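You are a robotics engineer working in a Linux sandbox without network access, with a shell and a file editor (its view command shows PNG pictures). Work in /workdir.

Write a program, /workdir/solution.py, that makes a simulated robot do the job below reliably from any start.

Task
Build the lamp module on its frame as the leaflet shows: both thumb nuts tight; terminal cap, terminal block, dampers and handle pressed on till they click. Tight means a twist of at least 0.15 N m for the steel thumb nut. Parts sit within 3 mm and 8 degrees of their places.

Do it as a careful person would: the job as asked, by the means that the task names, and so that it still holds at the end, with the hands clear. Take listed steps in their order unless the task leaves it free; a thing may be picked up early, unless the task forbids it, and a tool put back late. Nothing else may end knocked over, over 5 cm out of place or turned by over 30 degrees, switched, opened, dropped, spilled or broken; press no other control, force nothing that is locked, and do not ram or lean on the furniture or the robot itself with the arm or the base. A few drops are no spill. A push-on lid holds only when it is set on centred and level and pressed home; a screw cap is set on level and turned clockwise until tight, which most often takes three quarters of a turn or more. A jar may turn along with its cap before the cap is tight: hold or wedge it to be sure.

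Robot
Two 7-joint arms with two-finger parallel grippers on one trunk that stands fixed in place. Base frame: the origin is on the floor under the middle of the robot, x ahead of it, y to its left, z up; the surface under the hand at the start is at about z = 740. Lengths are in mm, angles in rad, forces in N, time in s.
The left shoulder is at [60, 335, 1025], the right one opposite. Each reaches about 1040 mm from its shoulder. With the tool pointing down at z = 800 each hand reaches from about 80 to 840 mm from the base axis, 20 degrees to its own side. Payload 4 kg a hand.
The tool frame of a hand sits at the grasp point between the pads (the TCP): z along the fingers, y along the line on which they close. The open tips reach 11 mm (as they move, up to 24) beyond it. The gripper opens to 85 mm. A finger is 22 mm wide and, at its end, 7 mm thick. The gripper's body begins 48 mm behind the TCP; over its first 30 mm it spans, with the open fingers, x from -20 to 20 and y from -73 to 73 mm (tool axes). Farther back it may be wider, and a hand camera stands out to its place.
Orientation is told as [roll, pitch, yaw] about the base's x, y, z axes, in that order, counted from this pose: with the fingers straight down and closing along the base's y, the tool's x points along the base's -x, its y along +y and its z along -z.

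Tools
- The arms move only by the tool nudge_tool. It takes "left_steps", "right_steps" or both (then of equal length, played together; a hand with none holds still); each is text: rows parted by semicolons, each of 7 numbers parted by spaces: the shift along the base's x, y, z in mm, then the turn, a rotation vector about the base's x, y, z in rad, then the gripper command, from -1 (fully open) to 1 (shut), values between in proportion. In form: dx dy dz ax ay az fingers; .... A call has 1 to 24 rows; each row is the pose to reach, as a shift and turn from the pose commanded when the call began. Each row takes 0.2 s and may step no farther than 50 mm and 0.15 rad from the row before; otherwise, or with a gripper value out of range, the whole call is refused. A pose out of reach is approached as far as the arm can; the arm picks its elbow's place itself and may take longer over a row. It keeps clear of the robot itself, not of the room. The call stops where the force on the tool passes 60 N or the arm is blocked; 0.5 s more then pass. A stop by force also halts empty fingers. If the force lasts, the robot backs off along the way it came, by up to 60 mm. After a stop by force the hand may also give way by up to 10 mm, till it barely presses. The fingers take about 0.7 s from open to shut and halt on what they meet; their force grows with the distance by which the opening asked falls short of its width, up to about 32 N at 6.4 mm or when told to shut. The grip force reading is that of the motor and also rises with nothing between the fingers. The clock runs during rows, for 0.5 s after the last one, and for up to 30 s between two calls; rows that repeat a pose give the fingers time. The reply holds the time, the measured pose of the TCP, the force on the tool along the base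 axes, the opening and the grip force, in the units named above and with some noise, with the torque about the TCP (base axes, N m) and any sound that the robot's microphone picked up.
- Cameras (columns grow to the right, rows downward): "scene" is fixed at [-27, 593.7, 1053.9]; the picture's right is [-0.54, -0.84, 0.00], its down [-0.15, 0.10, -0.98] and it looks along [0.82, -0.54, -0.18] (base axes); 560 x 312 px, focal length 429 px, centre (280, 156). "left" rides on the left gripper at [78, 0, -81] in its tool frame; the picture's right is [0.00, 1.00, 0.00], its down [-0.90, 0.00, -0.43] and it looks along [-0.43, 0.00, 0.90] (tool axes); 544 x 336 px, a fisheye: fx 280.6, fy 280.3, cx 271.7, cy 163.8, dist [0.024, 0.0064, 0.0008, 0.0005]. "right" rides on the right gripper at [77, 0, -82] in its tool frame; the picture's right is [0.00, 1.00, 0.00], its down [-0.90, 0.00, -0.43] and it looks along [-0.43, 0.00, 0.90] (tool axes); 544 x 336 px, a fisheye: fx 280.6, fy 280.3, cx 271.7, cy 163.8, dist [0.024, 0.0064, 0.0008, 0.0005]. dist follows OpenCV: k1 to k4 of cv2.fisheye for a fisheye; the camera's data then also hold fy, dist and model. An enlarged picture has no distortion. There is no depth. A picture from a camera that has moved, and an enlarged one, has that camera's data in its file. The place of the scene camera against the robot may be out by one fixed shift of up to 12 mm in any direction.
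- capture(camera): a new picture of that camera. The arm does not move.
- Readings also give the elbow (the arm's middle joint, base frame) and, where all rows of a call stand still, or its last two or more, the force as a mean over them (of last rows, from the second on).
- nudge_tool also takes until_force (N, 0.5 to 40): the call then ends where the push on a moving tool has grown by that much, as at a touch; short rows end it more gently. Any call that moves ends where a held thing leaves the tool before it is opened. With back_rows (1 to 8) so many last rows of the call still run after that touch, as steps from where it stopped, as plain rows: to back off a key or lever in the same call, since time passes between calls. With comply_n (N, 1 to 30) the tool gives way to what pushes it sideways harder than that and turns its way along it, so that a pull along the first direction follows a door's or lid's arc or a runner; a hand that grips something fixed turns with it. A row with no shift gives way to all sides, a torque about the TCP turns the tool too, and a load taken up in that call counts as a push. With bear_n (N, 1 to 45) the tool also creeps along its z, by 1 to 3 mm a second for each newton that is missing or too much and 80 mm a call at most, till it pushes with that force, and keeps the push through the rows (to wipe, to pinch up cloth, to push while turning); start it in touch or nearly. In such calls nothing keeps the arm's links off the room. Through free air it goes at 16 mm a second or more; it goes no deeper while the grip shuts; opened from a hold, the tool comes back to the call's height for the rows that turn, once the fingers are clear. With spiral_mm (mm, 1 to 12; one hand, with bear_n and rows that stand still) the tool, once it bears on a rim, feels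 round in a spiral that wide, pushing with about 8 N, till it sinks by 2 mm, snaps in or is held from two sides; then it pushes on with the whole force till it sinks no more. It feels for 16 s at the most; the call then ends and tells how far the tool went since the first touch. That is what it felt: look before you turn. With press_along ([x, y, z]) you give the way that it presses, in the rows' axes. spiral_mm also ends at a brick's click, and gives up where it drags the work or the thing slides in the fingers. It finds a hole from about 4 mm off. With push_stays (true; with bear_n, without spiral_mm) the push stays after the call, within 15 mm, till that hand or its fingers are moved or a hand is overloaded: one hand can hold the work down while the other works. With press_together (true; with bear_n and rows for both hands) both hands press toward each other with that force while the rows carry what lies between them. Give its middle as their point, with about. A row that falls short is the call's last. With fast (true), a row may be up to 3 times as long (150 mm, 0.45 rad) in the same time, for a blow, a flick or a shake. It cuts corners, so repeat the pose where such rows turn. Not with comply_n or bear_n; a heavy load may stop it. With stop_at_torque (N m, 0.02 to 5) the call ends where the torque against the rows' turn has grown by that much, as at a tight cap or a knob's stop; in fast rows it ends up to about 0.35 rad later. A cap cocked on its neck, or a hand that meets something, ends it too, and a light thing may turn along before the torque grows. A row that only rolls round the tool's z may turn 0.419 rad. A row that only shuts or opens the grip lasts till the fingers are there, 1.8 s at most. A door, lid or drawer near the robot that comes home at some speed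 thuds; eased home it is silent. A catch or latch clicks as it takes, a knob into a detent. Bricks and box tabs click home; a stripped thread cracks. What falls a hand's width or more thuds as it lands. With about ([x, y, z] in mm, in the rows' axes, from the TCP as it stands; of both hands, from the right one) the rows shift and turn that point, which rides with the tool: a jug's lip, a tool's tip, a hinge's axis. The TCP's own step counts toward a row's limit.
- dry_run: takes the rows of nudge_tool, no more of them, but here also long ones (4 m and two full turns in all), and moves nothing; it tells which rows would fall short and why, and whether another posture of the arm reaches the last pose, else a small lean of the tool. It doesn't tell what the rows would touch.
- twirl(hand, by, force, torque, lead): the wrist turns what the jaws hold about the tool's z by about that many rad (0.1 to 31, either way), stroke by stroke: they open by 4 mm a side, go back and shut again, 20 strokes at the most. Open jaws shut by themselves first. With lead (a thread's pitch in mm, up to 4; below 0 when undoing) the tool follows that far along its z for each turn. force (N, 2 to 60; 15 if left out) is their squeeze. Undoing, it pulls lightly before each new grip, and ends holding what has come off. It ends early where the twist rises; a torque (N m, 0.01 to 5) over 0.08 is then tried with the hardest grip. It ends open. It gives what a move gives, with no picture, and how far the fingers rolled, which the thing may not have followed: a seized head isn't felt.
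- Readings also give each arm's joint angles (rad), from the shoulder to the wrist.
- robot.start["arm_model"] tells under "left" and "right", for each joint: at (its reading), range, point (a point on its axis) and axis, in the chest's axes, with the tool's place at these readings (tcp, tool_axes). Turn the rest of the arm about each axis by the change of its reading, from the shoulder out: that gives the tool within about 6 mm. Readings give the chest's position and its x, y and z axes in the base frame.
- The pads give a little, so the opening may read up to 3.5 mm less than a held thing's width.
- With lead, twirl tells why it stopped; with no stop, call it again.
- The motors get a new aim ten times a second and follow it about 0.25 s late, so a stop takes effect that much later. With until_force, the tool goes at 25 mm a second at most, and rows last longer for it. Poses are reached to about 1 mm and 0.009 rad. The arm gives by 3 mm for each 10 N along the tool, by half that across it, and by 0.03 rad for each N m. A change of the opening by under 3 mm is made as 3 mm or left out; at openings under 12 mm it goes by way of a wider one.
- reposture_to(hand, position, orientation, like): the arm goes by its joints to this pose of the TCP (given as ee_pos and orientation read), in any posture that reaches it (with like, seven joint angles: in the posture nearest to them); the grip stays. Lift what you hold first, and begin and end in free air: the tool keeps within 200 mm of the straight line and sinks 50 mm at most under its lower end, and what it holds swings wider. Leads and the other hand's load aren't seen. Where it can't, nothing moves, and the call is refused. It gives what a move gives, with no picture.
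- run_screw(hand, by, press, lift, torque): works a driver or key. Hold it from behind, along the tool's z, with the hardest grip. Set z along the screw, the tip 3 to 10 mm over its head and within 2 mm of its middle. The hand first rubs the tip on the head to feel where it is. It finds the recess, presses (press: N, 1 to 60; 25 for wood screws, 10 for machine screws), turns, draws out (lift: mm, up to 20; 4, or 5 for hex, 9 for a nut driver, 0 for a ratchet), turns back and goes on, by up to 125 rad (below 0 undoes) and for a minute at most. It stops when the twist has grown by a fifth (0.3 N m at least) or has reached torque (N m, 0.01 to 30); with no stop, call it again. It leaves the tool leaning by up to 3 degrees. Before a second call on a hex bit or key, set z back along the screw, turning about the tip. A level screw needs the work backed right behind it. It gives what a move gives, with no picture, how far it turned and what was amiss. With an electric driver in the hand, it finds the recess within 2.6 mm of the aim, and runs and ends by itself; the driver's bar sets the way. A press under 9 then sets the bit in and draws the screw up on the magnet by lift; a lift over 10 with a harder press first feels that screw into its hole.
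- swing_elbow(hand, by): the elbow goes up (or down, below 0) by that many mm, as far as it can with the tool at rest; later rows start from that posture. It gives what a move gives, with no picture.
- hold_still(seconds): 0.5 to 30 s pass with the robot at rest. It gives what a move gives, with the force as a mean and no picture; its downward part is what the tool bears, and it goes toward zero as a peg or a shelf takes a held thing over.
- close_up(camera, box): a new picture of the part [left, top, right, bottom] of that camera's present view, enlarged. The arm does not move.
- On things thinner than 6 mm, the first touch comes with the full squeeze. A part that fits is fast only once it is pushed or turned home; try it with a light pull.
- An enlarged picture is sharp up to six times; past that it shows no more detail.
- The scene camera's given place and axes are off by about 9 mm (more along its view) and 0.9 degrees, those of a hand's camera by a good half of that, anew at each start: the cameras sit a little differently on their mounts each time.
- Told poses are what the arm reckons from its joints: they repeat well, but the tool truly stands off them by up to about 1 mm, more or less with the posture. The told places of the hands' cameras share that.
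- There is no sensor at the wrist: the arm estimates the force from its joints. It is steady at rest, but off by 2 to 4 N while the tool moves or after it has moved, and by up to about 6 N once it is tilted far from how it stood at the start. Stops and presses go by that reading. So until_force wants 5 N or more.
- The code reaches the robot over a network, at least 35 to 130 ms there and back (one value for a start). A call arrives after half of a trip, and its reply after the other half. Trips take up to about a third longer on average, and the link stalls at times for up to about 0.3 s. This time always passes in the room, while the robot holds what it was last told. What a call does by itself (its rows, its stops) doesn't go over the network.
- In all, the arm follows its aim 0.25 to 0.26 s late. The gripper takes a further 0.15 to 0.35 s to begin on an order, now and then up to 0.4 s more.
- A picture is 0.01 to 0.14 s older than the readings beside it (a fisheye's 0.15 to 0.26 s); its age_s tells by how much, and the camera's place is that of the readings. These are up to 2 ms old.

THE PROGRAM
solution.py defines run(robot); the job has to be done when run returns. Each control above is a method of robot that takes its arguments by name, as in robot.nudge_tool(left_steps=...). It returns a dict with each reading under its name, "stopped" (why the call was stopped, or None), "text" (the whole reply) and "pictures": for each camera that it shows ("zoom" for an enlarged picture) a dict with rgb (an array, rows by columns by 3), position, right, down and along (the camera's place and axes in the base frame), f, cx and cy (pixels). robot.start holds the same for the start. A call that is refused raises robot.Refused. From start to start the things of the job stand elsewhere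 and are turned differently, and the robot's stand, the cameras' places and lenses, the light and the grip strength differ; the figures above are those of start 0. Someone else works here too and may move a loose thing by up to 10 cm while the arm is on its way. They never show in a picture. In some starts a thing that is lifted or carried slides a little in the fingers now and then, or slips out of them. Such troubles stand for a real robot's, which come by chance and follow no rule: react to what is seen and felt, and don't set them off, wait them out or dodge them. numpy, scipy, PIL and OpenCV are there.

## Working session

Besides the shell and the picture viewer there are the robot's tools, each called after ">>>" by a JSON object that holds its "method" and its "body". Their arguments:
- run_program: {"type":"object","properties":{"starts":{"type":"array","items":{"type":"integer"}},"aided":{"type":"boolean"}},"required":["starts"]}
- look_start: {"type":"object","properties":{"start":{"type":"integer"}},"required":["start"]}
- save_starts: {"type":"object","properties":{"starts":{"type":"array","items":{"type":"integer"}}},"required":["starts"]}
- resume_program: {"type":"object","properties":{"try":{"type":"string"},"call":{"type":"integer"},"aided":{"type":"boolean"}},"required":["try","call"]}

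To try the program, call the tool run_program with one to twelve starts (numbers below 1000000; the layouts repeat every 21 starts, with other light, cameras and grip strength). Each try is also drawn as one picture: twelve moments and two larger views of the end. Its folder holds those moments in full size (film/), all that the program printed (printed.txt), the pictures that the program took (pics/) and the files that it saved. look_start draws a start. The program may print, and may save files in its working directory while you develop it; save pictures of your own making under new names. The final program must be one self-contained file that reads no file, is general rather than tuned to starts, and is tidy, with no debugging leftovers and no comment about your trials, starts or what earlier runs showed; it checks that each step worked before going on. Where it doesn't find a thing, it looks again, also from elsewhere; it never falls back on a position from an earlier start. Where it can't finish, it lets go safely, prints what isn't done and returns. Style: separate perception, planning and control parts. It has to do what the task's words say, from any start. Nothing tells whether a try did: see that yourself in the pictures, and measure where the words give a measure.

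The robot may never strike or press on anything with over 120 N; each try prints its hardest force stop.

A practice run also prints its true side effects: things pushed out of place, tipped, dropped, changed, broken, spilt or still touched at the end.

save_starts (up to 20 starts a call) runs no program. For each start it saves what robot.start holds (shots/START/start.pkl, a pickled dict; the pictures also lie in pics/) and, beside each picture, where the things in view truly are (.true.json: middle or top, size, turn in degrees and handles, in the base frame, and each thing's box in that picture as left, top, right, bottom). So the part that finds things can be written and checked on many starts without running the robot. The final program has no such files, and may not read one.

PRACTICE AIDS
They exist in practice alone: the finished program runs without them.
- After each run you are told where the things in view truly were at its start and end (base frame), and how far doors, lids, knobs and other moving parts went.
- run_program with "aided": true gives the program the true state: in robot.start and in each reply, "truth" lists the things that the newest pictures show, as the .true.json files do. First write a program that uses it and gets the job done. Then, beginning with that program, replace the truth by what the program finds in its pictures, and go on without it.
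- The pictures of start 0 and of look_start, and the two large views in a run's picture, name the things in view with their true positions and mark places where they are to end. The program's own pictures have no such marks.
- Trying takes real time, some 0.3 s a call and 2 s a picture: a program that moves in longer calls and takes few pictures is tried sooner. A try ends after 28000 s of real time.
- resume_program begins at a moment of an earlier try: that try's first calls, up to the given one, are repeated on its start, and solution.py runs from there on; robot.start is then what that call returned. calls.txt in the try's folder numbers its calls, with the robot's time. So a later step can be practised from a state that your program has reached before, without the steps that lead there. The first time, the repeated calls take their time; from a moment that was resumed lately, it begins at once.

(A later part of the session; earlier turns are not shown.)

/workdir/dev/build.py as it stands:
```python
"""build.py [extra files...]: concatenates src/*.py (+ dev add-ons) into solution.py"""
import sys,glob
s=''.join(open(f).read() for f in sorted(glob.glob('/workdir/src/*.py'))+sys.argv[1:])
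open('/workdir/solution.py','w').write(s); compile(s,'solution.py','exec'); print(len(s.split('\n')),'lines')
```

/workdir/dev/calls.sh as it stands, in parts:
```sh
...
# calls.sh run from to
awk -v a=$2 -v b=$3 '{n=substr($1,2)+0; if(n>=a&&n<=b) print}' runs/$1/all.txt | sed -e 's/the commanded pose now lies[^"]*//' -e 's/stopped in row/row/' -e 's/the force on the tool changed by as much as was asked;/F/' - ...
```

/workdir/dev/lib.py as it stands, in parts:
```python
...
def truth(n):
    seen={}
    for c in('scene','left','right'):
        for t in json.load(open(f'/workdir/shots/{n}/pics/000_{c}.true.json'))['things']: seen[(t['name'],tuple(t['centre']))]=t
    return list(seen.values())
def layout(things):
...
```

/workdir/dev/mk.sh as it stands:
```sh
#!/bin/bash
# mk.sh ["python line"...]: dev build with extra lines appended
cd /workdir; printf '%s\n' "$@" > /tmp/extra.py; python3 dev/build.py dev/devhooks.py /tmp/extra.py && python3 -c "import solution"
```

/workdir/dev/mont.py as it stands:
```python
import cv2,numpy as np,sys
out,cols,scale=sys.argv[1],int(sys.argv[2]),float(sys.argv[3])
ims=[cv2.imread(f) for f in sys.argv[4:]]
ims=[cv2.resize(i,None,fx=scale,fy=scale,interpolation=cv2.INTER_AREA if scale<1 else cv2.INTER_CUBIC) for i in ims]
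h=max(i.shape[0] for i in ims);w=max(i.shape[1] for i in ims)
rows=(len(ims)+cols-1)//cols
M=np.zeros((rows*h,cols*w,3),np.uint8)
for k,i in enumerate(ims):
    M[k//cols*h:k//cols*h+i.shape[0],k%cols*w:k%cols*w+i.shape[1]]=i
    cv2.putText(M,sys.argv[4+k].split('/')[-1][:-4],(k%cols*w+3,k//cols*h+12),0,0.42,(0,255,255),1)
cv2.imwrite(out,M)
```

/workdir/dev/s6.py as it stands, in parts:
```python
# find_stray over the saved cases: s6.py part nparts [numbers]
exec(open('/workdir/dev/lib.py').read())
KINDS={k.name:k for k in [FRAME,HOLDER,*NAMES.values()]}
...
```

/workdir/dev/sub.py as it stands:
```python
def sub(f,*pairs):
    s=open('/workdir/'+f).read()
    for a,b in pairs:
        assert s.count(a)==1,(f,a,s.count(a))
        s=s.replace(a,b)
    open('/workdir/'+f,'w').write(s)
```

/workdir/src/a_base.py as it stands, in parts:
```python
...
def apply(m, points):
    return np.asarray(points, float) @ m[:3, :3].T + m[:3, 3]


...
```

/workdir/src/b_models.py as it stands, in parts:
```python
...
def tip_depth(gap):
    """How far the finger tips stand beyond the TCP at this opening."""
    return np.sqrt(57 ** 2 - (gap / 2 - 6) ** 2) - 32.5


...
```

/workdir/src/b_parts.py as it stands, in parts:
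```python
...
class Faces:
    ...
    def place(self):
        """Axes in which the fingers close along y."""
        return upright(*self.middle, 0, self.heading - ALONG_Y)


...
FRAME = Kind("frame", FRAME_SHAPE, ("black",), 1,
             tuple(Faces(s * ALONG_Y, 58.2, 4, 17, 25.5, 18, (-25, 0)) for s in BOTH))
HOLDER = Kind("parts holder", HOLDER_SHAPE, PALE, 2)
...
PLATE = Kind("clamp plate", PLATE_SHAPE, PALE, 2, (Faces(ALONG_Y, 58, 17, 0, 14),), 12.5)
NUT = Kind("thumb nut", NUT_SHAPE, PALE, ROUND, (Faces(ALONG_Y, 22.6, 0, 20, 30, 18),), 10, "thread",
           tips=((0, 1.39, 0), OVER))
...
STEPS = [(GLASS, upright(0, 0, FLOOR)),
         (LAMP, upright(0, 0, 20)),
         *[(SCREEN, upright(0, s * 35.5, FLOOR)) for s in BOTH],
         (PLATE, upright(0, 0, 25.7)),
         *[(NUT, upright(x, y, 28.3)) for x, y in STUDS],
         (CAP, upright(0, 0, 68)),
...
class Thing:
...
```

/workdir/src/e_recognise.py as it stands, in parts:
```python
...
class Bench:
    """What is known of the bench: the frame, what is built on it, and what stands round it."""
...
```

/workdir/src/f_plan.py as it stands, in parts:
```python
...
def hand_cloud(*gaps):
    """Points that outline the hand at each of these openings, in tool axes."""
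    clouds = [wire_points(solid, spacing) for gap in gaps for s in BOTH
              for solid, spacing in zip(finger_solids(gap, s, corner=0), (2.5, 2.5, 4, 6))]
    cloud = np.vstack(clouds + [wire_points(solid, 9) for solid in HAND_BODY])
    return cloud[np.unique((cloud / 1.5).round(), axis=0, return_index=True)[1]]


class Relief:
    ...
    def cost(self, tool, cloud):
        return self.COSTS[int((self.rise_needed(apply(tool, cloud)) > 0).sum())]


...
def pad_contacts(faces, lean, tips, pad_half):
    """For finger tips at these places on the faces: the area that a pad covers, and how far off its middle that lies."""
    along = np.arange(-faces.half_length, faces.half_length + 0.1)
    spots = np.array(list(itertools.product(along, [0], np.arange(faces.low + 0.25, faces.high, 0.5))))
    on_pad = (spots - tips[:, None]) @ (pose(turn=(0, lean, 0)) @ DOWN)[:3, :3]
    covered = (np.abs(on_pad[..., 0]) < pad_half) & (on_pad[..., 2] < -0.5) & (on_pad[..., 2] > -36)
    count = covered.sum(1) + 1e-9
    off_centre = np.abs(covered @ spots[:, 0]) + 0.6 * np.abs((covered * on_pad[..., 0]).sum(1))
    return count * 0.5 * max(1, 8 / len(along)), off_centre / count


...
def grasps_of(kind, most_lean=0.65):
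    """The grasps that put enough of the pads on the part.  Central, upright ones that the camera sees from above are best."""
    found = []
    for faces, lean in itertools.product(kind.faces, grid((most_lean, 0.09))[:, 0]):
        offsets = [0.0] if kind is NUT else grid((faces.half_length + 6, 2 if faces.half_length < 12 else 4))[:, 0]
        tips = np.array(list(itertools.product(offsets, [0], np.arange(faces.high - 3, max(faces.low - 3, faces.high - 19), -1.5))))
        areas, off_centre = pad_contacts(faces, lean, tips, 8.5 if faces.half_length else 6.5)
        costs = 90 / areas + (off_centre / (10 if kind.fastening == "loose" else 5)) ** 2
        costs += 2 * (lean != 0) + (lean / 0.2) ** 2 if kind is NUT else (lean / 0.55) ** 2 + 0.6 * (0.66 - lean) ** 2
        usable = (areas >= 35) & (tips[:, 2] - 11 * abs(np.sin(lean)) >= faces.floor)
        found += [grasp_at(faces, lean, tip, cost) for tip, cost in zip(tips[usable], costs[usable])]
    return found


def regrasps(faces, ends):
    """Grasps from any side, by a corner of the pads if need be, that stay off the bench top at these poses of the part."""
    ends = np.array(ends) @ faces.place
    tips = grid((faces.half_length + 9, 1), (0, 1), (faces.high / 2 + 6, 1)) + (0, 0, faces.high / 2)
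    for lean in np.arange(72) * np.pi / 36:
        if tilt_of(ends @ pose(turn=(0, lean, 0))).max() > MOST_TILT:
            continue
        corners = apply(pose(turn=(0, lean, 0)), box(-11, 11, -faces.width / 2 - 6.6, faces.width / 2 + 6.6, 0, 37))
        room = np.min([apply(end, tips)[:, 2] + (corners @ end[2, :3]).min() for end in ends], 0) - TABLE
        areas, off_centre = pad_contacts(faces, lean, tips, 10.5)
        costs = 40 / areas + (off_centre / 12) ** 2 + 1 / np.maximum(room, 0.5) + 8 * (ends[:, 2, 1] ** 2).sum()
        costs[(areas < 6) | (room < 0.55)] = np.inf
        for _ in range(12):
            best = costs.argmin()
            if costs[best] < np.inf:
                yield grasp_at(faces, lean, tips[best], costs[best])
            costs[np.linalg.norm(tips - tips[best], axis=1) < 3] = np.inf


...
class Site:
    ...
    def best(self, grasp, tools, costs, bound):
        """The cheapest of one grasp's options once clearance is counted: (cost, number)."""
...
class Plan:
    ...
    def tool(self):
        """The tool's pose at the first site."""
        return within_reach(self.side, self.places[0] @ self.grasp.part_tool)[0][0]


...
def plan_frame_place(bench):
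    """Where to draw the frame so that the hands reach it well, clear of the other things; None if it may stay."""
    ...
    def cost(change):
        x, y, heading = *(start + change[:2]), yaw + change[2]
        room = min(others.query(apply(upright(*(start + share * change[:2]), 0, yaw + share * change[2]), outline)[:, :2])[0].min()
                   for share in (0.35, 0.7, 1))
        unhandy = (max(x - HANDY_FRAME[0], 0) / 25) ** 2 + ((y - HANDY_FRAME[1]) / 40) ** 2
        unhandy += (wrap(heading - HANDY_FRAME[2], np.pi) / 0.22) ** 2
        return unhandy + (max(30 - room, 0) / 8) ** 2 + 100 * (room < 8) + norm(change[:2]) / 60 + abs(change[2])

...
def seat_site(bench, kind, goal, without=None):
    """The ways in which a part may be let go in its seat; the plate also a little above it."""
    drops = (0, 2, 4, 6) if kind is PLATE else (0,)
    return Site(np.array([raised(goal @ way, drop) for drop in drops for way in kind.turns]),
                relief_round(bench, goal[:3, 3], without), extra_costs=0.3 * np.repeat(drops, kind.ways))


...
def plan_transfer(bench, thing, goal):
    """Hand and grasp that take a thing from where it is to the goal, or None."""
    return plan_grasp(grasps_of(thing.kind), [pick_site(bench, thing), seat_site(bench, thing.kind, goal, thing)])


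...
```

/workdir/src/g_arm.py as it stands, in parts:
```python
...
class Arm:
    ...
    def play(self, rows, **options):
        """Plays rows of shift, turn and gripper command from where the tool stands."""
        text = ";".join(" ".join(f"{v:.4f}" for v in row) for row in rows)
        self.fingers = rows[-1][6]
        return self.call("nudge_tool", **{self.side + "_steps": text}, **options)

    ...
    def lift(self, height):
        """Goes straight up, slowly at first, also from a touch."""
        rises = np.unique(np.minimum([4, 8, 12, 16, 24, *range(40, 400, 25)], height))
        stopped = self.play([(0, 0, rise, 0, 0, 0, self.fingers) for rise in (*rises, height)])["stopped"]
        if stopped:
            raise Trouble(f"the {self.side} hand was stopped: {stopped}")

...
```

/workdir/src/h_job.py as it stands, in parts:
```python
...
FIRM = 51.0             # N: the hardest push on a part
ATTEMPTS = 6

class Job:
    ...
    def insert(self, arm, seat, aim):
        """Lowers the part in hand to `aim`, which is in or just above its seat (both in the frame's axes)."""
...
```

```bash
cd /workdir && cat > dev/p3.py <<'E'
exec(open('/workdir/dev/lib.py').read())
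for n in map(int,sys.argv[1:]):
    t0=time.time()
    frame,holder,parts=layout(truth(n))
    b=Bench(); b.frame=Thing(FRAME,frame); b.holder=Thing(HOLDER,holder); b.loose=[Thing(k,p) for k,p in parts]
    goal=plan_frame_place(b); out=[]
    if goal is not None: b.frame.place=goal
    for kind,seat in STEPS:
        th=[t for t in b.loose if t.kind is kind]
        if not th: continue
        goal=b.frame.place@seat
        p=plan_transfer(b,th[0],goal); b.loose.remove(th[0])
        if p is None: out.append(kind.name+' NONE')
        elif kind is not NUT:
            g=p.grasp; site=seat_site(b,kind,goal)
            cr=site.relief.cost(p.places[1]@g.part_tool,hand_cloud(g.width,g.release_gap))
            out.append('%s %s%.0f z%.1f l%.1f%s%s'%(kind.name.split()[-1][:2],p.side[0],g.width,apply(g.part_tool,[0,0,tip_depth(g.width)])[2],np.arcsin(g.part_tool[2,0]),' d%.0f'%(p.places[1]-goal)[2,3] if kind is PLATE else '',' C%.1f'%cr if cr>1 else ''))
        b.built.append((kind,seat))
    print(n,'|'.join(out),flush=True)
E
export OMP_NUM_THREADS=1; python3 dev/p3.py 0 1 2 3 > /tmp/before.txt &
mkdir -p /tmp/bak && cp -r src /tmp/bak/ && sleep 3 && python3 - <<'E'
import sys; sys.path.insert(0,'/workdir/dev')
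from sub import sub
sub('src/f_plan.py',
('''"""The grasps that put enough of the pads on the part.  Central, upright ones that the camera sees from above are best."""''',
 '''"""The grasps that put enough of the pads on the part.  Deep, central, upright ones that the camera sees from above are best."""'''),
('''        costs += 2 * (lean != 0)''','''        costs += (np.maximum(tips[:, 2] + 7 - faces.high, 0) / 1.6) ** 2
        costs += 2 * (lean != 0)'''))
sub('src/g_arm.py',
('''        rises = np.unique(np.minimum([4, 8, 12, 16, 24, *range(40, 400, 25)], height))
        stopped = self.play([(0, 0, rise, 0, 0, 0, self.fingers) for rise in (*rises, height)])["stopped"]
        if stopped:
''','''        top, rises = self.tool[2, 3] + height, np.unique(np.minimum([4, 8, 12, 16, 24, *range(40, 400, 25)], height))
        stopped = self.play([(0, 0, rise, 0, 0, 0, self.fingers) for rise in (*rises, height)])["stopped"]
        if stopped and not self.load and "left the tool" in stopped:
            self.lift(top - self.tool[2, 3])
        elif stopped:
'''))
sub('src/h_job.py',('ATTEMPTS = 6','ATTEMPTS = 8'))
E
python3 dev/p3.py 0 1 2 3 > /tmp/after.txt; wait; cat /tmp/before.txt; echo; cat /tmp/after.txt
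```

```text
0 gl l32 z6.0 l0.0|la l18 z33.5 l0.0|sc r40 z13.5 l0.0|sc r40 z22.5 l0.4|pl l58 z9.5 l0.2 d4|ca l16 z7.5 l0.4|du r44 z13.0 l0.0|bl l24 z18.5 l0.4|ca r22 z19.5 l0.0|da l15 z6.0 l0.0 C1.5|da l15 z6.0 l0.1 C1.5|ha l46 z28.0 l0.1
1 gl l32 z6.0 l0.0|la l18 z35.0 l0.1|sc r40 z19.5 l0.4|sc r40 z22.5 l0.4|pl l58 z9.5 l0.0 d2|ca l16 z7.5 l0.4|du r44 z13.0 l0.0|bl r24 z11.0 l0.1|ca r22 z19.5 l0.0|da l15 z6.0 l0.0 C1.5|da l15 z7.5 l0.1 C1.5|ha r46 z28.0 l0.4
2 gl l32 z6.0 l0.3|la l18 z35.0 l0.1|sc r40 z19.5 l0.3|sc r40 z22.5 l0.4|pl l58 z8.0 l0.1 d4|ca l16 z4.5 l0.2|du r44 z14.5 l0.2|bl r24 z14.0 l0.4|ca r22 z19.5 l0.0|da l15 z6.0 l0.0 C1.5|da l15 z7.5 l0.2 C1.5|ha l46 z28.0 l0.4
3 gl l32 z6.0 l0.0|la l18 z33.5 l0.0|sc r40 z13.5 l0.0|sc r40 z21.0 l0.4|pl l58 z9.5 l0.0 d2|ca l16 z4.5 l0.2|du r44 z14.5 l0.2|bl r24 z11.0 l0.1|ca r22 z18.0 l0.2|da l15 z6.0 l0.0 C1.5|da l15 z6.0 l0.0 C1.5|ha r46 z28.0 l0.4

0 gl l32 z4.5 l0.2 C1.5|la l18 z33.5 l0.0|sc r40 z13.5 l0.0|sc r40 z16.5 l0.3 C1.5|pl l58 z6.5 l0.2 d6|ca l16 z7.5 l0.4|du r44 z13.0 l0.0|bl l24 z15.5 l0.4 C1.5|ca r22 z19.5 l0.0|da l15 z6.0 l0.0 C1.5|da l15 z6.0 l0.1 C1.5|ha l46 z28.0 l0.1
1 gl l32 z4.5 l0.2 C1.5|la l18 z35.0 l0.1|sc r40 z19.5 l0.4|sc r40 z16.5 l0.3 C1.5|pl l58 z6.5 l0.0 d4|ca l16 z7.5 l0.4|du r44 z13.0 l0.0|bl r24 z11.0 l0.1|ca r22 z19.5 l0.0|da l15 z6.0 l0.0 C1.5|da l15 z7.5 l0.1 C1.5|ha r46 z28.0 l0.4
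2 gl l32 z4.5 l0.2 C1.5|la l18 z35.0 l0.1|sc r40 z19.5 l0.3|sc r40 z18.0 l0.4 C1.5|pl l58 z8.0 l0.1 d4|ca l16 z4.5 l0.2|du r44 z14.5 l0.2|bl r24 z14.0 l0.4|ca r22 z19.5 l0.0|da l15 z6.0 l0.0 C1.5|da l15 z7.5 l0.2 C1.5|ha l46 z28.0 l0.4
3 gl l32 z4.5 l0.2 C1.5|la l18 z33.5 l0.0|sc r40 z13.5 l0.0|sc r40 z16.5 l0.3 C1.5|pl l58 z6.5 l0.0 d4|ca l16 z4.5 l0.2|du r44 z14.5 l0.2|bl r24 z11.0 l0.1|ca r22 z18.0 l0.2|da l15 z6.0 l0.0 C1.5|da l15 z6.0 l0.0 C1.5|ha r46 z28.0 l0.4
```

```bash
cd /workdir && export OMP_NUM_THREADS=1; python3 - <<'E'
import sys; sys.path.insert(0,'/workdir/dev')
from sub import sub
sub('src/f_plan.py',
('''    """For finger tips at these places on the faces: the area that a pad covers, and how far off its middle that lies."""''',
 '''    """For finger tips at these places on the faces: the area that a pad covers, how far that lies off centre and up the pad."""'''),
('''    return count * 0.5 * max(1, 8 / len(along)), off_centre / count
''','''    return count * 0.5 * max(1, 8 / len(along)), off_centre / count, (covered * -on_pad[..., 2]).max(1)
'''),
('''        areas, off_centre = pad_contacts(faces, lean, tips, 8.5 if faces.half_length else 6.5)
        costs = 90 / areas + (off_centre / (10 if kind.fastening == "loose" else 5)) ** 2
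        costs += (np.maximum(tips[:, 2] + 7 - faces.high, 0) / 1.6) ** 2
''','''        areas, off_centre, depths = pad_contacts(faces, lean, tips, 8.5 if faces.half_length else 6.5)
        costs = 90 / areas + (off_centre / (10 if kind.fastening == "loose" else 5)) ** 2 + (np.maximum(6.5 - depths, 0) / 1.6) ** 2
'''),
('''        areas, off_centre = pad_contacts(faces, lean, tips, 10.5)''','''        areas, off_centre, _ = pad_contacts(faces, lean, tips, 10.5)'''))
E
python3 dev/p3.py 0 1 2 3 4 > /tmp/a1.txt & python3 dev/p3.py 5 6 7 8 9 > /tmp/a2.txt; wait; cat /tmp/a1.txt /tmp/a2.txt
```

```text
0 gl l32 z4.5 l0.2 C1.5|la l18 z33.5 l0.0|sc r40 z13.5 l0.0|sc r40 z22.5 l0.4|pl l58 z8.0 l0.1 d4|ca l16 z7.5 l0.4|du r44 z13.0 l0.0|bl l24 z18.5 l0.4|ca r22 z19.5 l0.0|da l15 z6.0 l0.0 C1.5|da l15 z6.0 l0.1 C1.5|ha l46 z28.0 l0.1
1 gl l32 z4.5 l0.2 C1.5|la l18 z35.0 l0.1|sc r40 z19.5 l0.4|sc r40 z22.5 l0.4|pl l58 z8.0 l-0.1 d4|ca l16 z7.5 l0.4|du r44 z13.0 l0.0|bl r24 z11.0 l0.1|ca r22 z19.5 l0.0|da l15 z6.0 l0.0 C1.5|da l15 z7.5 l0.1 C1.5|ha r46 z28.0 l0.4
2 gl l32 z4.5 l0.2 C1.5|la l18 z35.0 l0.1|sc r40 z19.5 l0.3|sc r40 z22.5 l0.4|pl l58 z8.0 l0.1 d4|ca l16 z4.5 l0.2|du r44 z14.5 l0.2|bl r24 z14.0 l0.4|ca r22 z19.5 l0.0|da l15 z6.0 l0.0 C1.5|da l15 z7.5 l0.2 C1.5|ha l46 z28.0 l0.4
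3 gl l32 z4.5 l0.2 C1.5|la l18 z33.5 l0.0|sc r40 z13.5 l0.0|sc r40 z21.0 l0.4|pl l58 z8.0 l0.1 d4|ca l16 z4.5 l0.2|du r44 z14.5 l0.2|bl r24 z11.0 l0.1|ca r22 z18.0 l0.2|da l15 z6.0 l0.0 C1.5|da l15 z6.0 l0.0 C1.5|ha r46 z28.0 l0.4
4 gl l32 z4.5 l0.2 C1.5|la l18 z35.0 l0.1|sc r40 z19.5 l0.4|sc r40 z22.5 l0.4|pl l58 z8.0 l0.1 d4|ca l16 z6.0 l0.3|du r44 z23.5 l0.3|bl r24 z11.0 l0.2|ca r22 z19.5 l0.0|da l15 z6.0 l0.0 C1.5|da l15 z7.5 l0.2 C1.5|ha l46 z28.0 l0.1
5 gl l32 z4.5 l0.2 C1.5|la l18 z38.0 l0.4|sc r40 z21.0 l0.4|sc r40 z22.5 l0.4|pl l58 z8.0 l0.3 d6|ca l16 z3.0 l0.0|du r44 z23.5 l0.3|bl r24 z14.0 l0.4|ca r22 z16.5 l0.1|da l15 z6.0 l0.0 C1.5|da l15 z6.0 l0.0 C1.5|ha r46 z28.0 l0.4
6 gl l32 z4.5 l0.2 C1.5|la l18 z33.5 l0.0|sc r40 z21.0 l0.4|sc r40 z21.0 l0.3|pl l58 z8.0 l0.1 d4|ca l16 z4.5 l0.2|du r44 z23.5 l0.3|bl l24 z11.0 l0.2|ca r22 z18.0 l0.2|da l15 z7.5 l0.2 C1.5|da l15 z6.0 l0.1 C1.5|ha l46 z28.0 l0.3
7 gl l32 z4.5 l0.2 C1.5|la l18 z33.5 l0.0|sc r40 z19.5 l0.4|sc r40 z21.0 l0.3|pl l58 z8.0 l0.1 d4|ca l16 z7.5 l0.4|du r44 z14.5 l0.2|bl r24 z9.5 l0.0|ca r22 z19.5 l0.0|da l15 z6.0 l-0.1 C1.5|da l15 z7.5 l0.1 C1.5|ha r46 z28.0 l0.4
8 gl l32 z4.5 l0.2 C1.5|la l18 z35.0 l0.1|sc r40 z19.5 l0.4|sc r40 z19.5 l0.4 C1.5|pl l58 z8.0 l0.1 d4|ca l16 z4.5 l0.2|du r44 z23.5 l0.3|bl r24 z14.0 l0.4|ca r22 z18.0 l0.1|da l15 z6.0 l0.0 C1.5|da l15 z7.5 l0.2 C1.5|ha l46 z28.0 l0.4
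9 gl l32 z4.5 l0.2 C1.5|la l18 z33.5 l0.0|sc r40 z13.5 l0.0|sc r40 z21.0 l0.3|pl l58 z8.0 l0.1 d4|ca l16 z6.0 l0.3|du r44 z13.0 l0.0|bl r24 z11.0 l0.1|ca r22 z19.5 l0.0|da l15 z6.0 l0.0 C1.5|da l15 z7.5 l0.2 C1.5|ha r46 z28.0 l0.4
```

```bash
cd /workdir && dev/mk.sh && python3 -m pyflakes solution.py 2>&1 | head
```

```text
2261 lines
python3.13: No module named pyflakes
```

>>> {"method": "run_program", "body": {"starts": [69,70]}}

```text
start 69: the program ran to its end; ended at 1510 s after 817 calls; force stops 0; side effects: none; picture: runs/023_start69/film.png
truly, at the start (base frame, mm): lamp frame middle [707.0, 63.0, 759.0], turned -63.0 degrees; front glass middle [550.0, 134.0, 745.0], turned -107.0 degrees; vent screen middle [753.0, -89.0, 762.0], turned 0.0 degrees; vent screen middle [753.0, -124.0, 762.0], turned 0.0 degrees; reflector lamp middle [683.0, 212.0, 768.0], turned -81.0 degrees; clamp plate middle [708.0, 368.0, 747.0], turned -57.0 degrees; air duct middle [753.0, -162.0, 764.0], turned 0.0 degrees; hour counter card middle [753.0, -199.0, 762.0], turned 0.0 degrees; steel thumb nut middle [696.0, 275.0, 755.0], turned -76.0 degrees; blue damper middle [647.0, -127.0, 748.0], turned -70.0 degrees; steel thumb nut middle [542.0, 246.0, 755.0], turned -115.0 degrees; blue damper middle [671.0, -73.0, 748.0], turned -68.0 degrees; terminal cap middle [792.0, 198.0, 748.0], turned -80.0 degrees; terminal block middle [573.0, -33.0, 752.0], turned -98.0 degrees; lamp handle middle [560.0, -201.0, 759.0], turned -105.0 degrees; slotted parts holder middle [753.0, -144.0, 748.0], turned -90.0 degrees
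truly, at the end (base frame, mm): lamp frame middle [672.0, 58.0, 759.0], turned -79.0 degrees; front glass middle [671.0, 61.0, 751.0], turned -79.0 degrees; vent screen middle [636.0, 54.0, 760.0], turned -79.0 degrees; reflector lamp middle [671.0, 61.0, 788.0], turned -79.0 degrees; clamp plate middle [670.0, 62.0, 774.0], turned -79.0 degrees; air duct middle [681.0, 6.0, 762.0], turned 11.0 degrees; hour counter card middle [667.0, -17.0, 760.0], turned 12.0 degrees; steel thumb nut middle [678.0, 24.0, 784.0], turned 49.0 degrees; blue damper middle [630.0, 108.0, 754.0], turned -88.0 degrees; steel thumb nut middle [663.0, 98.0, 783.0], turned 44.0 degrees; blue damper middle [691.0, 120.0, 754.0], turned -62.0 degrees; terminal cap middle [671.0, 61.0, 816.0], turned 172.0 degrees; terminal block middle [705.0, -10.0, 758.0], turned -79.0 degrees; lamp handle middle [657.0, 130.0, 766.0], turned -79.0 degrees; slotted parts holder middle [751.0, -144.0, 748.0], turned -90.0 degrees
Trouble: the damper is not where it was.
The lamp module is built.

start 70: the program ran to its end; ended at 1340 s after 701 calls; force stops 0; side effects: none; picture: runs/023_start70/film.png
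truly, at the start (base frame, mm): lamp frame middle [699.0, 52.0, 759.0], turned -122.0 degrees; front glass middle [551.0, 143.0, 745.0], turned -101.0 degrees; vent screen middle [798.0, -175.0, 762.0], turned -25.0 degrees; vent screen middle [783.0, -207.0, 762.0], turned -25.0 degrees; reflector lamp middle [714.0, 229.0, 768.0], turned -94.0 degrees; clamp plate middle [769.0, 358.0, 747.0], turned -109.0 degrees; air duct middle [767.0, -241.0, 764.0], turned -25.0 degrees; hour counter card middle [751.0, -275.0, 762.0], turned -25.0 degrees; steel thumb nut middle [555.0, 216.0, 755.0], turned -89.0 degrees; blue damper middle [547.0, -113.0, 748.0], turned -103.0 degrees; steel thumb nut middle [559.0, 280.0, 755.0], turned -108.0 degrees; blue damper middle [654.0, -82.0, 748.0], turned -83.0 degrees; terminal cap middle [847.0, 103.0, 748.0], turned -110.0 degrees; terminal block middle [723.0, -90.0, 752.0], turned -71.0 degrees; lamp handle middle [600.0, -192.0, 759.0], turned -112.0 degrees; slotted parts holder middle [775.0, -225.0, 748.0], turned -115.0 degrees
truly, at the end (base frame, mm): lamp frame middle [668.0, 48.0, 759.0], turned -103.0 degrees; front glass middle [668.0, 52.0, 751.0], turned -103.0 degrees; vent screen middle [703.0, 43.0, 760.0], turned -103.0 degrees; vent screen middle [634.0, 59.0, 760.0], turned -103.0 degrees; reflector lamp middle [668.0, 51.0, 788.0], turned -103.0 degrees; clamp plate middle [668.0, 52.0, 774.0], turned 77.0 degrees; air duct middle [656.0, -3.0, 762.0], turned -13.0 degrees; hour counter card middle [632.0, -18.0, 760.0], turned -13.0 degrees; steel thumb nut middle [660.0, 15.0, 784.0], turned 59.0 degrees; blue damper middle [650.0, 111.0, 754.0], turned -32.0 degrees; steel thumb nut middle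 [677.0, 89.0, 783.0], turned 37.0 degrees; blue damper middle [711.0, 97.0, 754.0], turned -21.0 degrees; terminal cap middle [668.0, 52.0, 816.0], turned -178.0 degrees; terminal block middle [671.0, -27.0, 758.0], turned -103.0 degrees; lamp handle middle [684.0, 120.0, 766.0], turned -103.0 degrees; slotted parts holder middle [775.0, -225.0, 748.0], turned -115.0 degrees
The lamp module is built.
```

```bash
cd /workdir && python3 dev/sum.py 023_; cat dev/retry.py | head -30; grep -h "IN_SEAT" runs/023_start69/log.txt | awk '{printf "%s %s %s %s %s %s; ", $3,$4,$5,$6,$7,$8} END {print ""}'
```

```text
69 glas#81 slid[-1.0 3.3 0.02] p20 duct#479 slid[-0.9 -0.1 0.03] p15 p22 !damp#614(damper is not where it was) damp:RETRY#751 p14 p26
70 glas#87 slid[-0.5 1.6 0.01] p24 p20 p22 p28 p29
# retry.py run... : insertions, with the height at which each try ended and where the part was found afterwards
import re,sys,glob
import numpy as np
for run in sys.argv[1:]:
  for d in sorted(glob.glob(f'/workdir/runs/{run}*/')):
    L=open(d+'log.txt').read().split('\n')
    for i,l in enumerate(L):
        if l.startswith('  GRIP'): g=l
        if l.startswith('  INSERT'):
            j=next((k for k in range(i+1,len(L)) if L[k].startswith(('MOUNT','!!','  IN_SEAT'))),len(L)-1)
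            seg=L[i:j+1]
            tries=[x for x in seg if "'until_force': 8" in x]
            name=re.match(r'  GRIP #\d+ t=\d+ (.*?)\(',g).group(1).split()[-1]
            if len(tries)>1 or (len(sys.argv)>1 and '-a' in sys.argv):
                lu=[re.search(r'-> \[([^]]*)\]',x).group(1).split()[:2] for x in seg if 'line_up' in x]
                pos=[eval(re.search(r'pos=(\[[^]]*\])',x).group(1)) for x in tries]
                print(d[-3:-1],name,re.search(r'#\d+',l).group(0),re.search(r'plan\[(.*)\]',g).group(1),'seat',re.findall(r'\(([^)]*)\)',l)[1].replace('0.000 0.000 ',''))
                for p,u in zip(pos,lu): print('       ',p,u)
                print('       ',seg[-1][:90])
front glass (-0.21 0.24 0.22 |; lamp (0.28 -0.16 0.78 | 0.001; vent screen (0.18 -0.38 -0.16 |; vent screen (-0.41 -0.30 -0.47 |; clamp plate (0.00 -0.16 -0.09 |; thumb nut (0.13 -0.00 5.12 |; thumb nut (0.03 0.05 4.97 |; thumb nut (0.18 0.06 3.80 |; thumb nut (0.22 0.07 2.09 |; thumb nut (0.23 0.09 0.83 |; thumb nut (0.08 -0.08 0.06 |; thumb nut (-0.02 0.10 4.98 |; thumb nut (-0.02 -0.03 5.12 |; thumb nut (-0.19 -0.07 3.71 |; thumb nut (-0.24 -0.01 2.23 |; thumb nut (-0.20 -0.08 1.06 |; thumb nut (-0.07 0.08 0.73 |; terminal cap (0.36 0.09 1.13 |; terminal cap (0.16 -0.18 -0.20 |; air duct (-0.27 0.11 -0.01 |; terminal block (-0.06 0.01 0.71 |; terminal block (-0.43 -0.40 -0.93 |; hour counter card (0.33 0.03 0.04; damper (0.00 0.13 2.12 | -0.003; damper (0.20 0.13 0.99 | 0.002; damper (0.49 0.10 2.09 | 0.003; damper (0.15 -0.14 0.72 | 0.001; handle (0.55 0.06 1.38 | -0.002; handle (0.11 -0.10 0.35 | -0.000; 
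```

View /workdir/runs/023_start69/film.png

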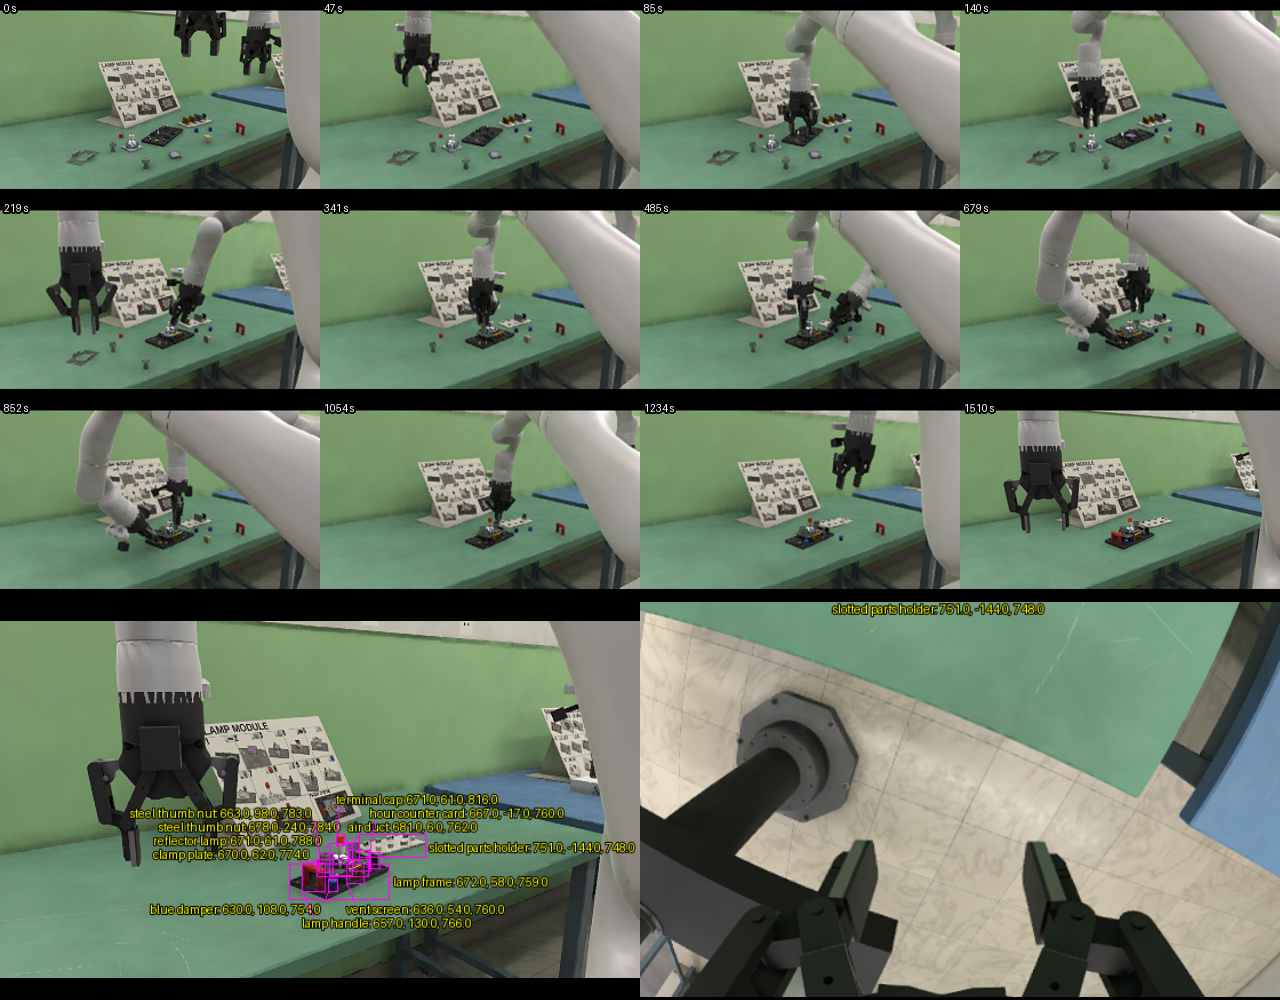

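```bash
cd /workdir && for r in 023_start69 023_start70; do awk '/^MOUNT.*glass/,/^MOUNT.*lamp/' runs/$r/log.txt | sed -e 's/the commanded pose now lies[^"]*//' -e 's/stopped in row/row/' -e 's/the force on the tool changed by as much as was asked;/F/' -e 's/ T=\[[^]]*\]//' | grep -v "fit@.* frame" | cut -c1-170; done; python3 dev/mont.py /tmp/m.png 3 0.8 runs/023_start69/o00{77,81,89}_glass.jpg runs/023_start70/o00{83,87,95}_glass.jpg || ls runs/023_start69/*glass* runs/023_start70/*glass*
```

```text
MOUNT #67 t=93 front glass (0.00 0.00 6.00 | 0.000 0.000 0.000)
  BRING #67 t=93 front glass (0.00 0.00 6.00 | 0.000 0.000 0.000)
  GRIP #67 t=93 front glass(550.17 134.68 740.14 | 0.000 0.000 1.294) plan[left w32 tip[-4.   0.   4.5] lean0.18 c3.3]
      fit@72 glass (549.97 133.84 740.30 | 0.000 -0.000 1.281) d=[-0.2  -0.84  0.16] turn=[ 0.     0.    -0.013] s=0.71
      fit@77 glass (549.75 133.74 740.18 | 0.003 0.009 1.275) d=[-0.19 -0.1  -0.12] turn=[-0.01   0.001 -0.   ] s=0.77
    load #77 (-4.50 0.15 27.76 | 0.170 0.002 0.019)
  INSERT #77 t=106 left (0.00 0.00 6.00 | 0.000 0.000 0.000) (-0.00 0.00 6.00 | -0.000 -0.000 3.142)
      fit@81 glass (671.07 58.83 840.04 | 0.016 -0.049 1.734) d=[ 0.01 -0.52  0.28] turn=[0.055 0.017 0.003] s=0.39
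      fit@81 glass (671.17 59.78 836.35 | 0.004 -0.020 1.730) d=[ 0.1   0.44 -3.42] turn=[ 0.025  0.005 -0.   ] s=0.81
    load #81 (-5.51 -0.03 31.06 | 0.195 0.001 0.009)
      fit@86 glass (671.70 58.53 753.61 | -0.004 0.008 1.736) d=[-0.02 -0.06 -0.07] turn=[-0.006 -0.     0.   ] s=0.77
      fit@86 glass (671.69 58.55 753.57 | -0.004 0.007 1.735) d=[-0.02 -0.04 -0.11] turn=[-0.005  0.     0.   ] s=0.77
    load #86 (-5.47 -0.00 31.13 | 0.189 0.000 0.002)
    line_up [ 0.33 -0.8   0.78] -> [0.23 0.1  1.18] [ 0.001  0.007 -0.004] in 3
      #91 t=127.8 l nudge {'until_force': 8} pos=[671.1, 59.9, 778.2] yaw=1.735 F=[-2.1, 0.3, 1.2] gap=32.0 ["row 14 (left hand): F "]
      fit@96 glass (671.65 59.30 746.12 | -0.002 0.012 -1.407) d=[ 0.2   0.25 -0.26] turn=[-0.009 -0.001  0.003] s=0.79
  IN_SEAT #96 front glass (-0.21 0.24 0.22 | -0.009 0.001 0.003)
    entered? True [0.32 0.22 0.01]
MOUNT #96 t=132 lamp (0.00 0.00 20.00 | 0.000 0.000 0.000)
MOUNT #68 t=97 front glass (0.00 0.00 6.00 | 0.000 0.000 0.000)
  BRING #68 t=97 front glass (0.00 0.00 6.00 | 0.000 0.000 0.000)
  GRIP #68 t=97 front glass(550.66 142.62 739.56 | 0.000 0.000 1.379) plan[left w32 tip[-4.  0.  6.] lean0.27 c3.6]
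      fit@73 glass (551.00 142.84 739.89 | -0.000 -0.001 1.376) d=[0.33 0.22 0.33] turn=[ 0.001 -0.    -0.003] s=0.80
      fit@78 glass (551.46 143.09 740.01 | -0.002 0.006 1.380) d=[0.42 0.26 0.11] turn=[-0.008 -0.004 -0.   ] s=0.73
    load #78 (-6.14 -0.36 28.42 | 0.265 0.005 0.036)
  INSERT #78 t=109 left (0.00 0.00 6.00 | 0.000 0.000 0.000) (0.00 -0.00 6.00 | -0.000 0.000 3.142)
      fit@82 glass (666.32 47.94 840.93 | -0.007 -0.012 1.341) d=[-0.24  0.36  0.3 ] turn=[ 0.009 -0.001  0.001] s=0.86
      fit@82 glass (666.28 47.81 841.17 | -0.006 -0.008 1.341) d=[-0.28  0.23  0.54] turn=[0.005 0.001 0.001] s=0.87
    load #82 (-6.35 -0.05 28.06 | 0.274 0.003 0.025)
      fit@87 glass (666.26 47.97 752.46 | -0.003 0.004 1.338) d=[-0.13 -0.52 -0.66] turn=[-0.005 -0.    -0.003] s=0.62
      fit@87 glass (666.43 48.54 751.42 | -0.005 -0.016 1.341) d=[ 0.03  0.05 -1.69] turn=[ 0.015 -0.003 -0.   ] s=0.81
    load #87 (-6.86 -0.06 29.67 | 0.289 0.003 0.017)
    line_up [-0.49  0.08 -1.25] -> [0.01 0.18 0.05] [ 0.001 -0.003  0.001] in 2
      #91 t=129.0 l nudge {'until_force': 8} pos=[666.3, 50.6, 776.7] yaw=1.342 F=[-0.9, 1.5, 0.3] gap=32.0 ["row 14 (left hand): F "]
      fit@96 glass (666.19 48.32 746.27 | -0.002 -0.000 -1.799) d=[-0.07 -0.01  0.29] turn=[ 0.001 -0.002  0.001] s=0.86
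  IN_SEAT #96 front glass (0.03 -0.07 0.44 | 0.001 -0.002 0.001)
    entered? True [0.07 0.44 0.  ]
MOUNT #96 t=134 lamp (0.00 0.00 20.00 | 0.000 0.000 0.000)
runs/023_start69/o0072_glass.jpg
runs/023_start69/o0077_glass.jpg
runs/023_start69/o0081_glass.jpg
runs/023_start69/o0086_glass.jpg
runs/023_start69/o0096_glass.jpg
runs/023_start70/o0073_glass.jpg
runs/023_start70/o0078_glass.jpg
runs/023_start70/o0082_glass.jpg
runs/023_start70/o0087_glass.jpg
runs/023_start70/o0096_glass.jpg[ WARN:0@0.026] global loadsave.cpp:275 findDecoder imread_('runs/023_start69/o0089_glass.jpg'): can't open/read file: check file path/integrity
[ WARN:0@0.026] global loadsave.cpp:275 findDecoder imread_('runs/023_start70/o0083_glass.jpg'): can't open/read file: check file path/integrity
[ WARN:0@0.027] global loadsave.cpp:275 findDecoder imread_('runs/023_start70/o0095_glass.jpg'): can't open/read file: check file path/integrity
Traceback (most recent call last):
  File "/workdir/dev/mont.py", line 4, in <module>
    ims=[cv2.resize(i,None,fx=scale,fy=scale,interpolation=cv2.INTER_AREA if scale<1 else cv2.INTER_CUBIC) for i in ims]
         ~~~~~~~~~~^^^^^^^^^^^^^^^^^^^^^^^^^^^^^^^^^^^^^^^^^^^^^^^^^^^^^^^^^^^^^^^^^^^^^^^^^^^^^^^^^^^^^^^
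cv2.error: OpenCV(4.12.0) /io/opencv/modules/imgproc/src/resize.cpp:4208: error: (-215:Assertion failed) !ssize.empty() in function 'resize'
```

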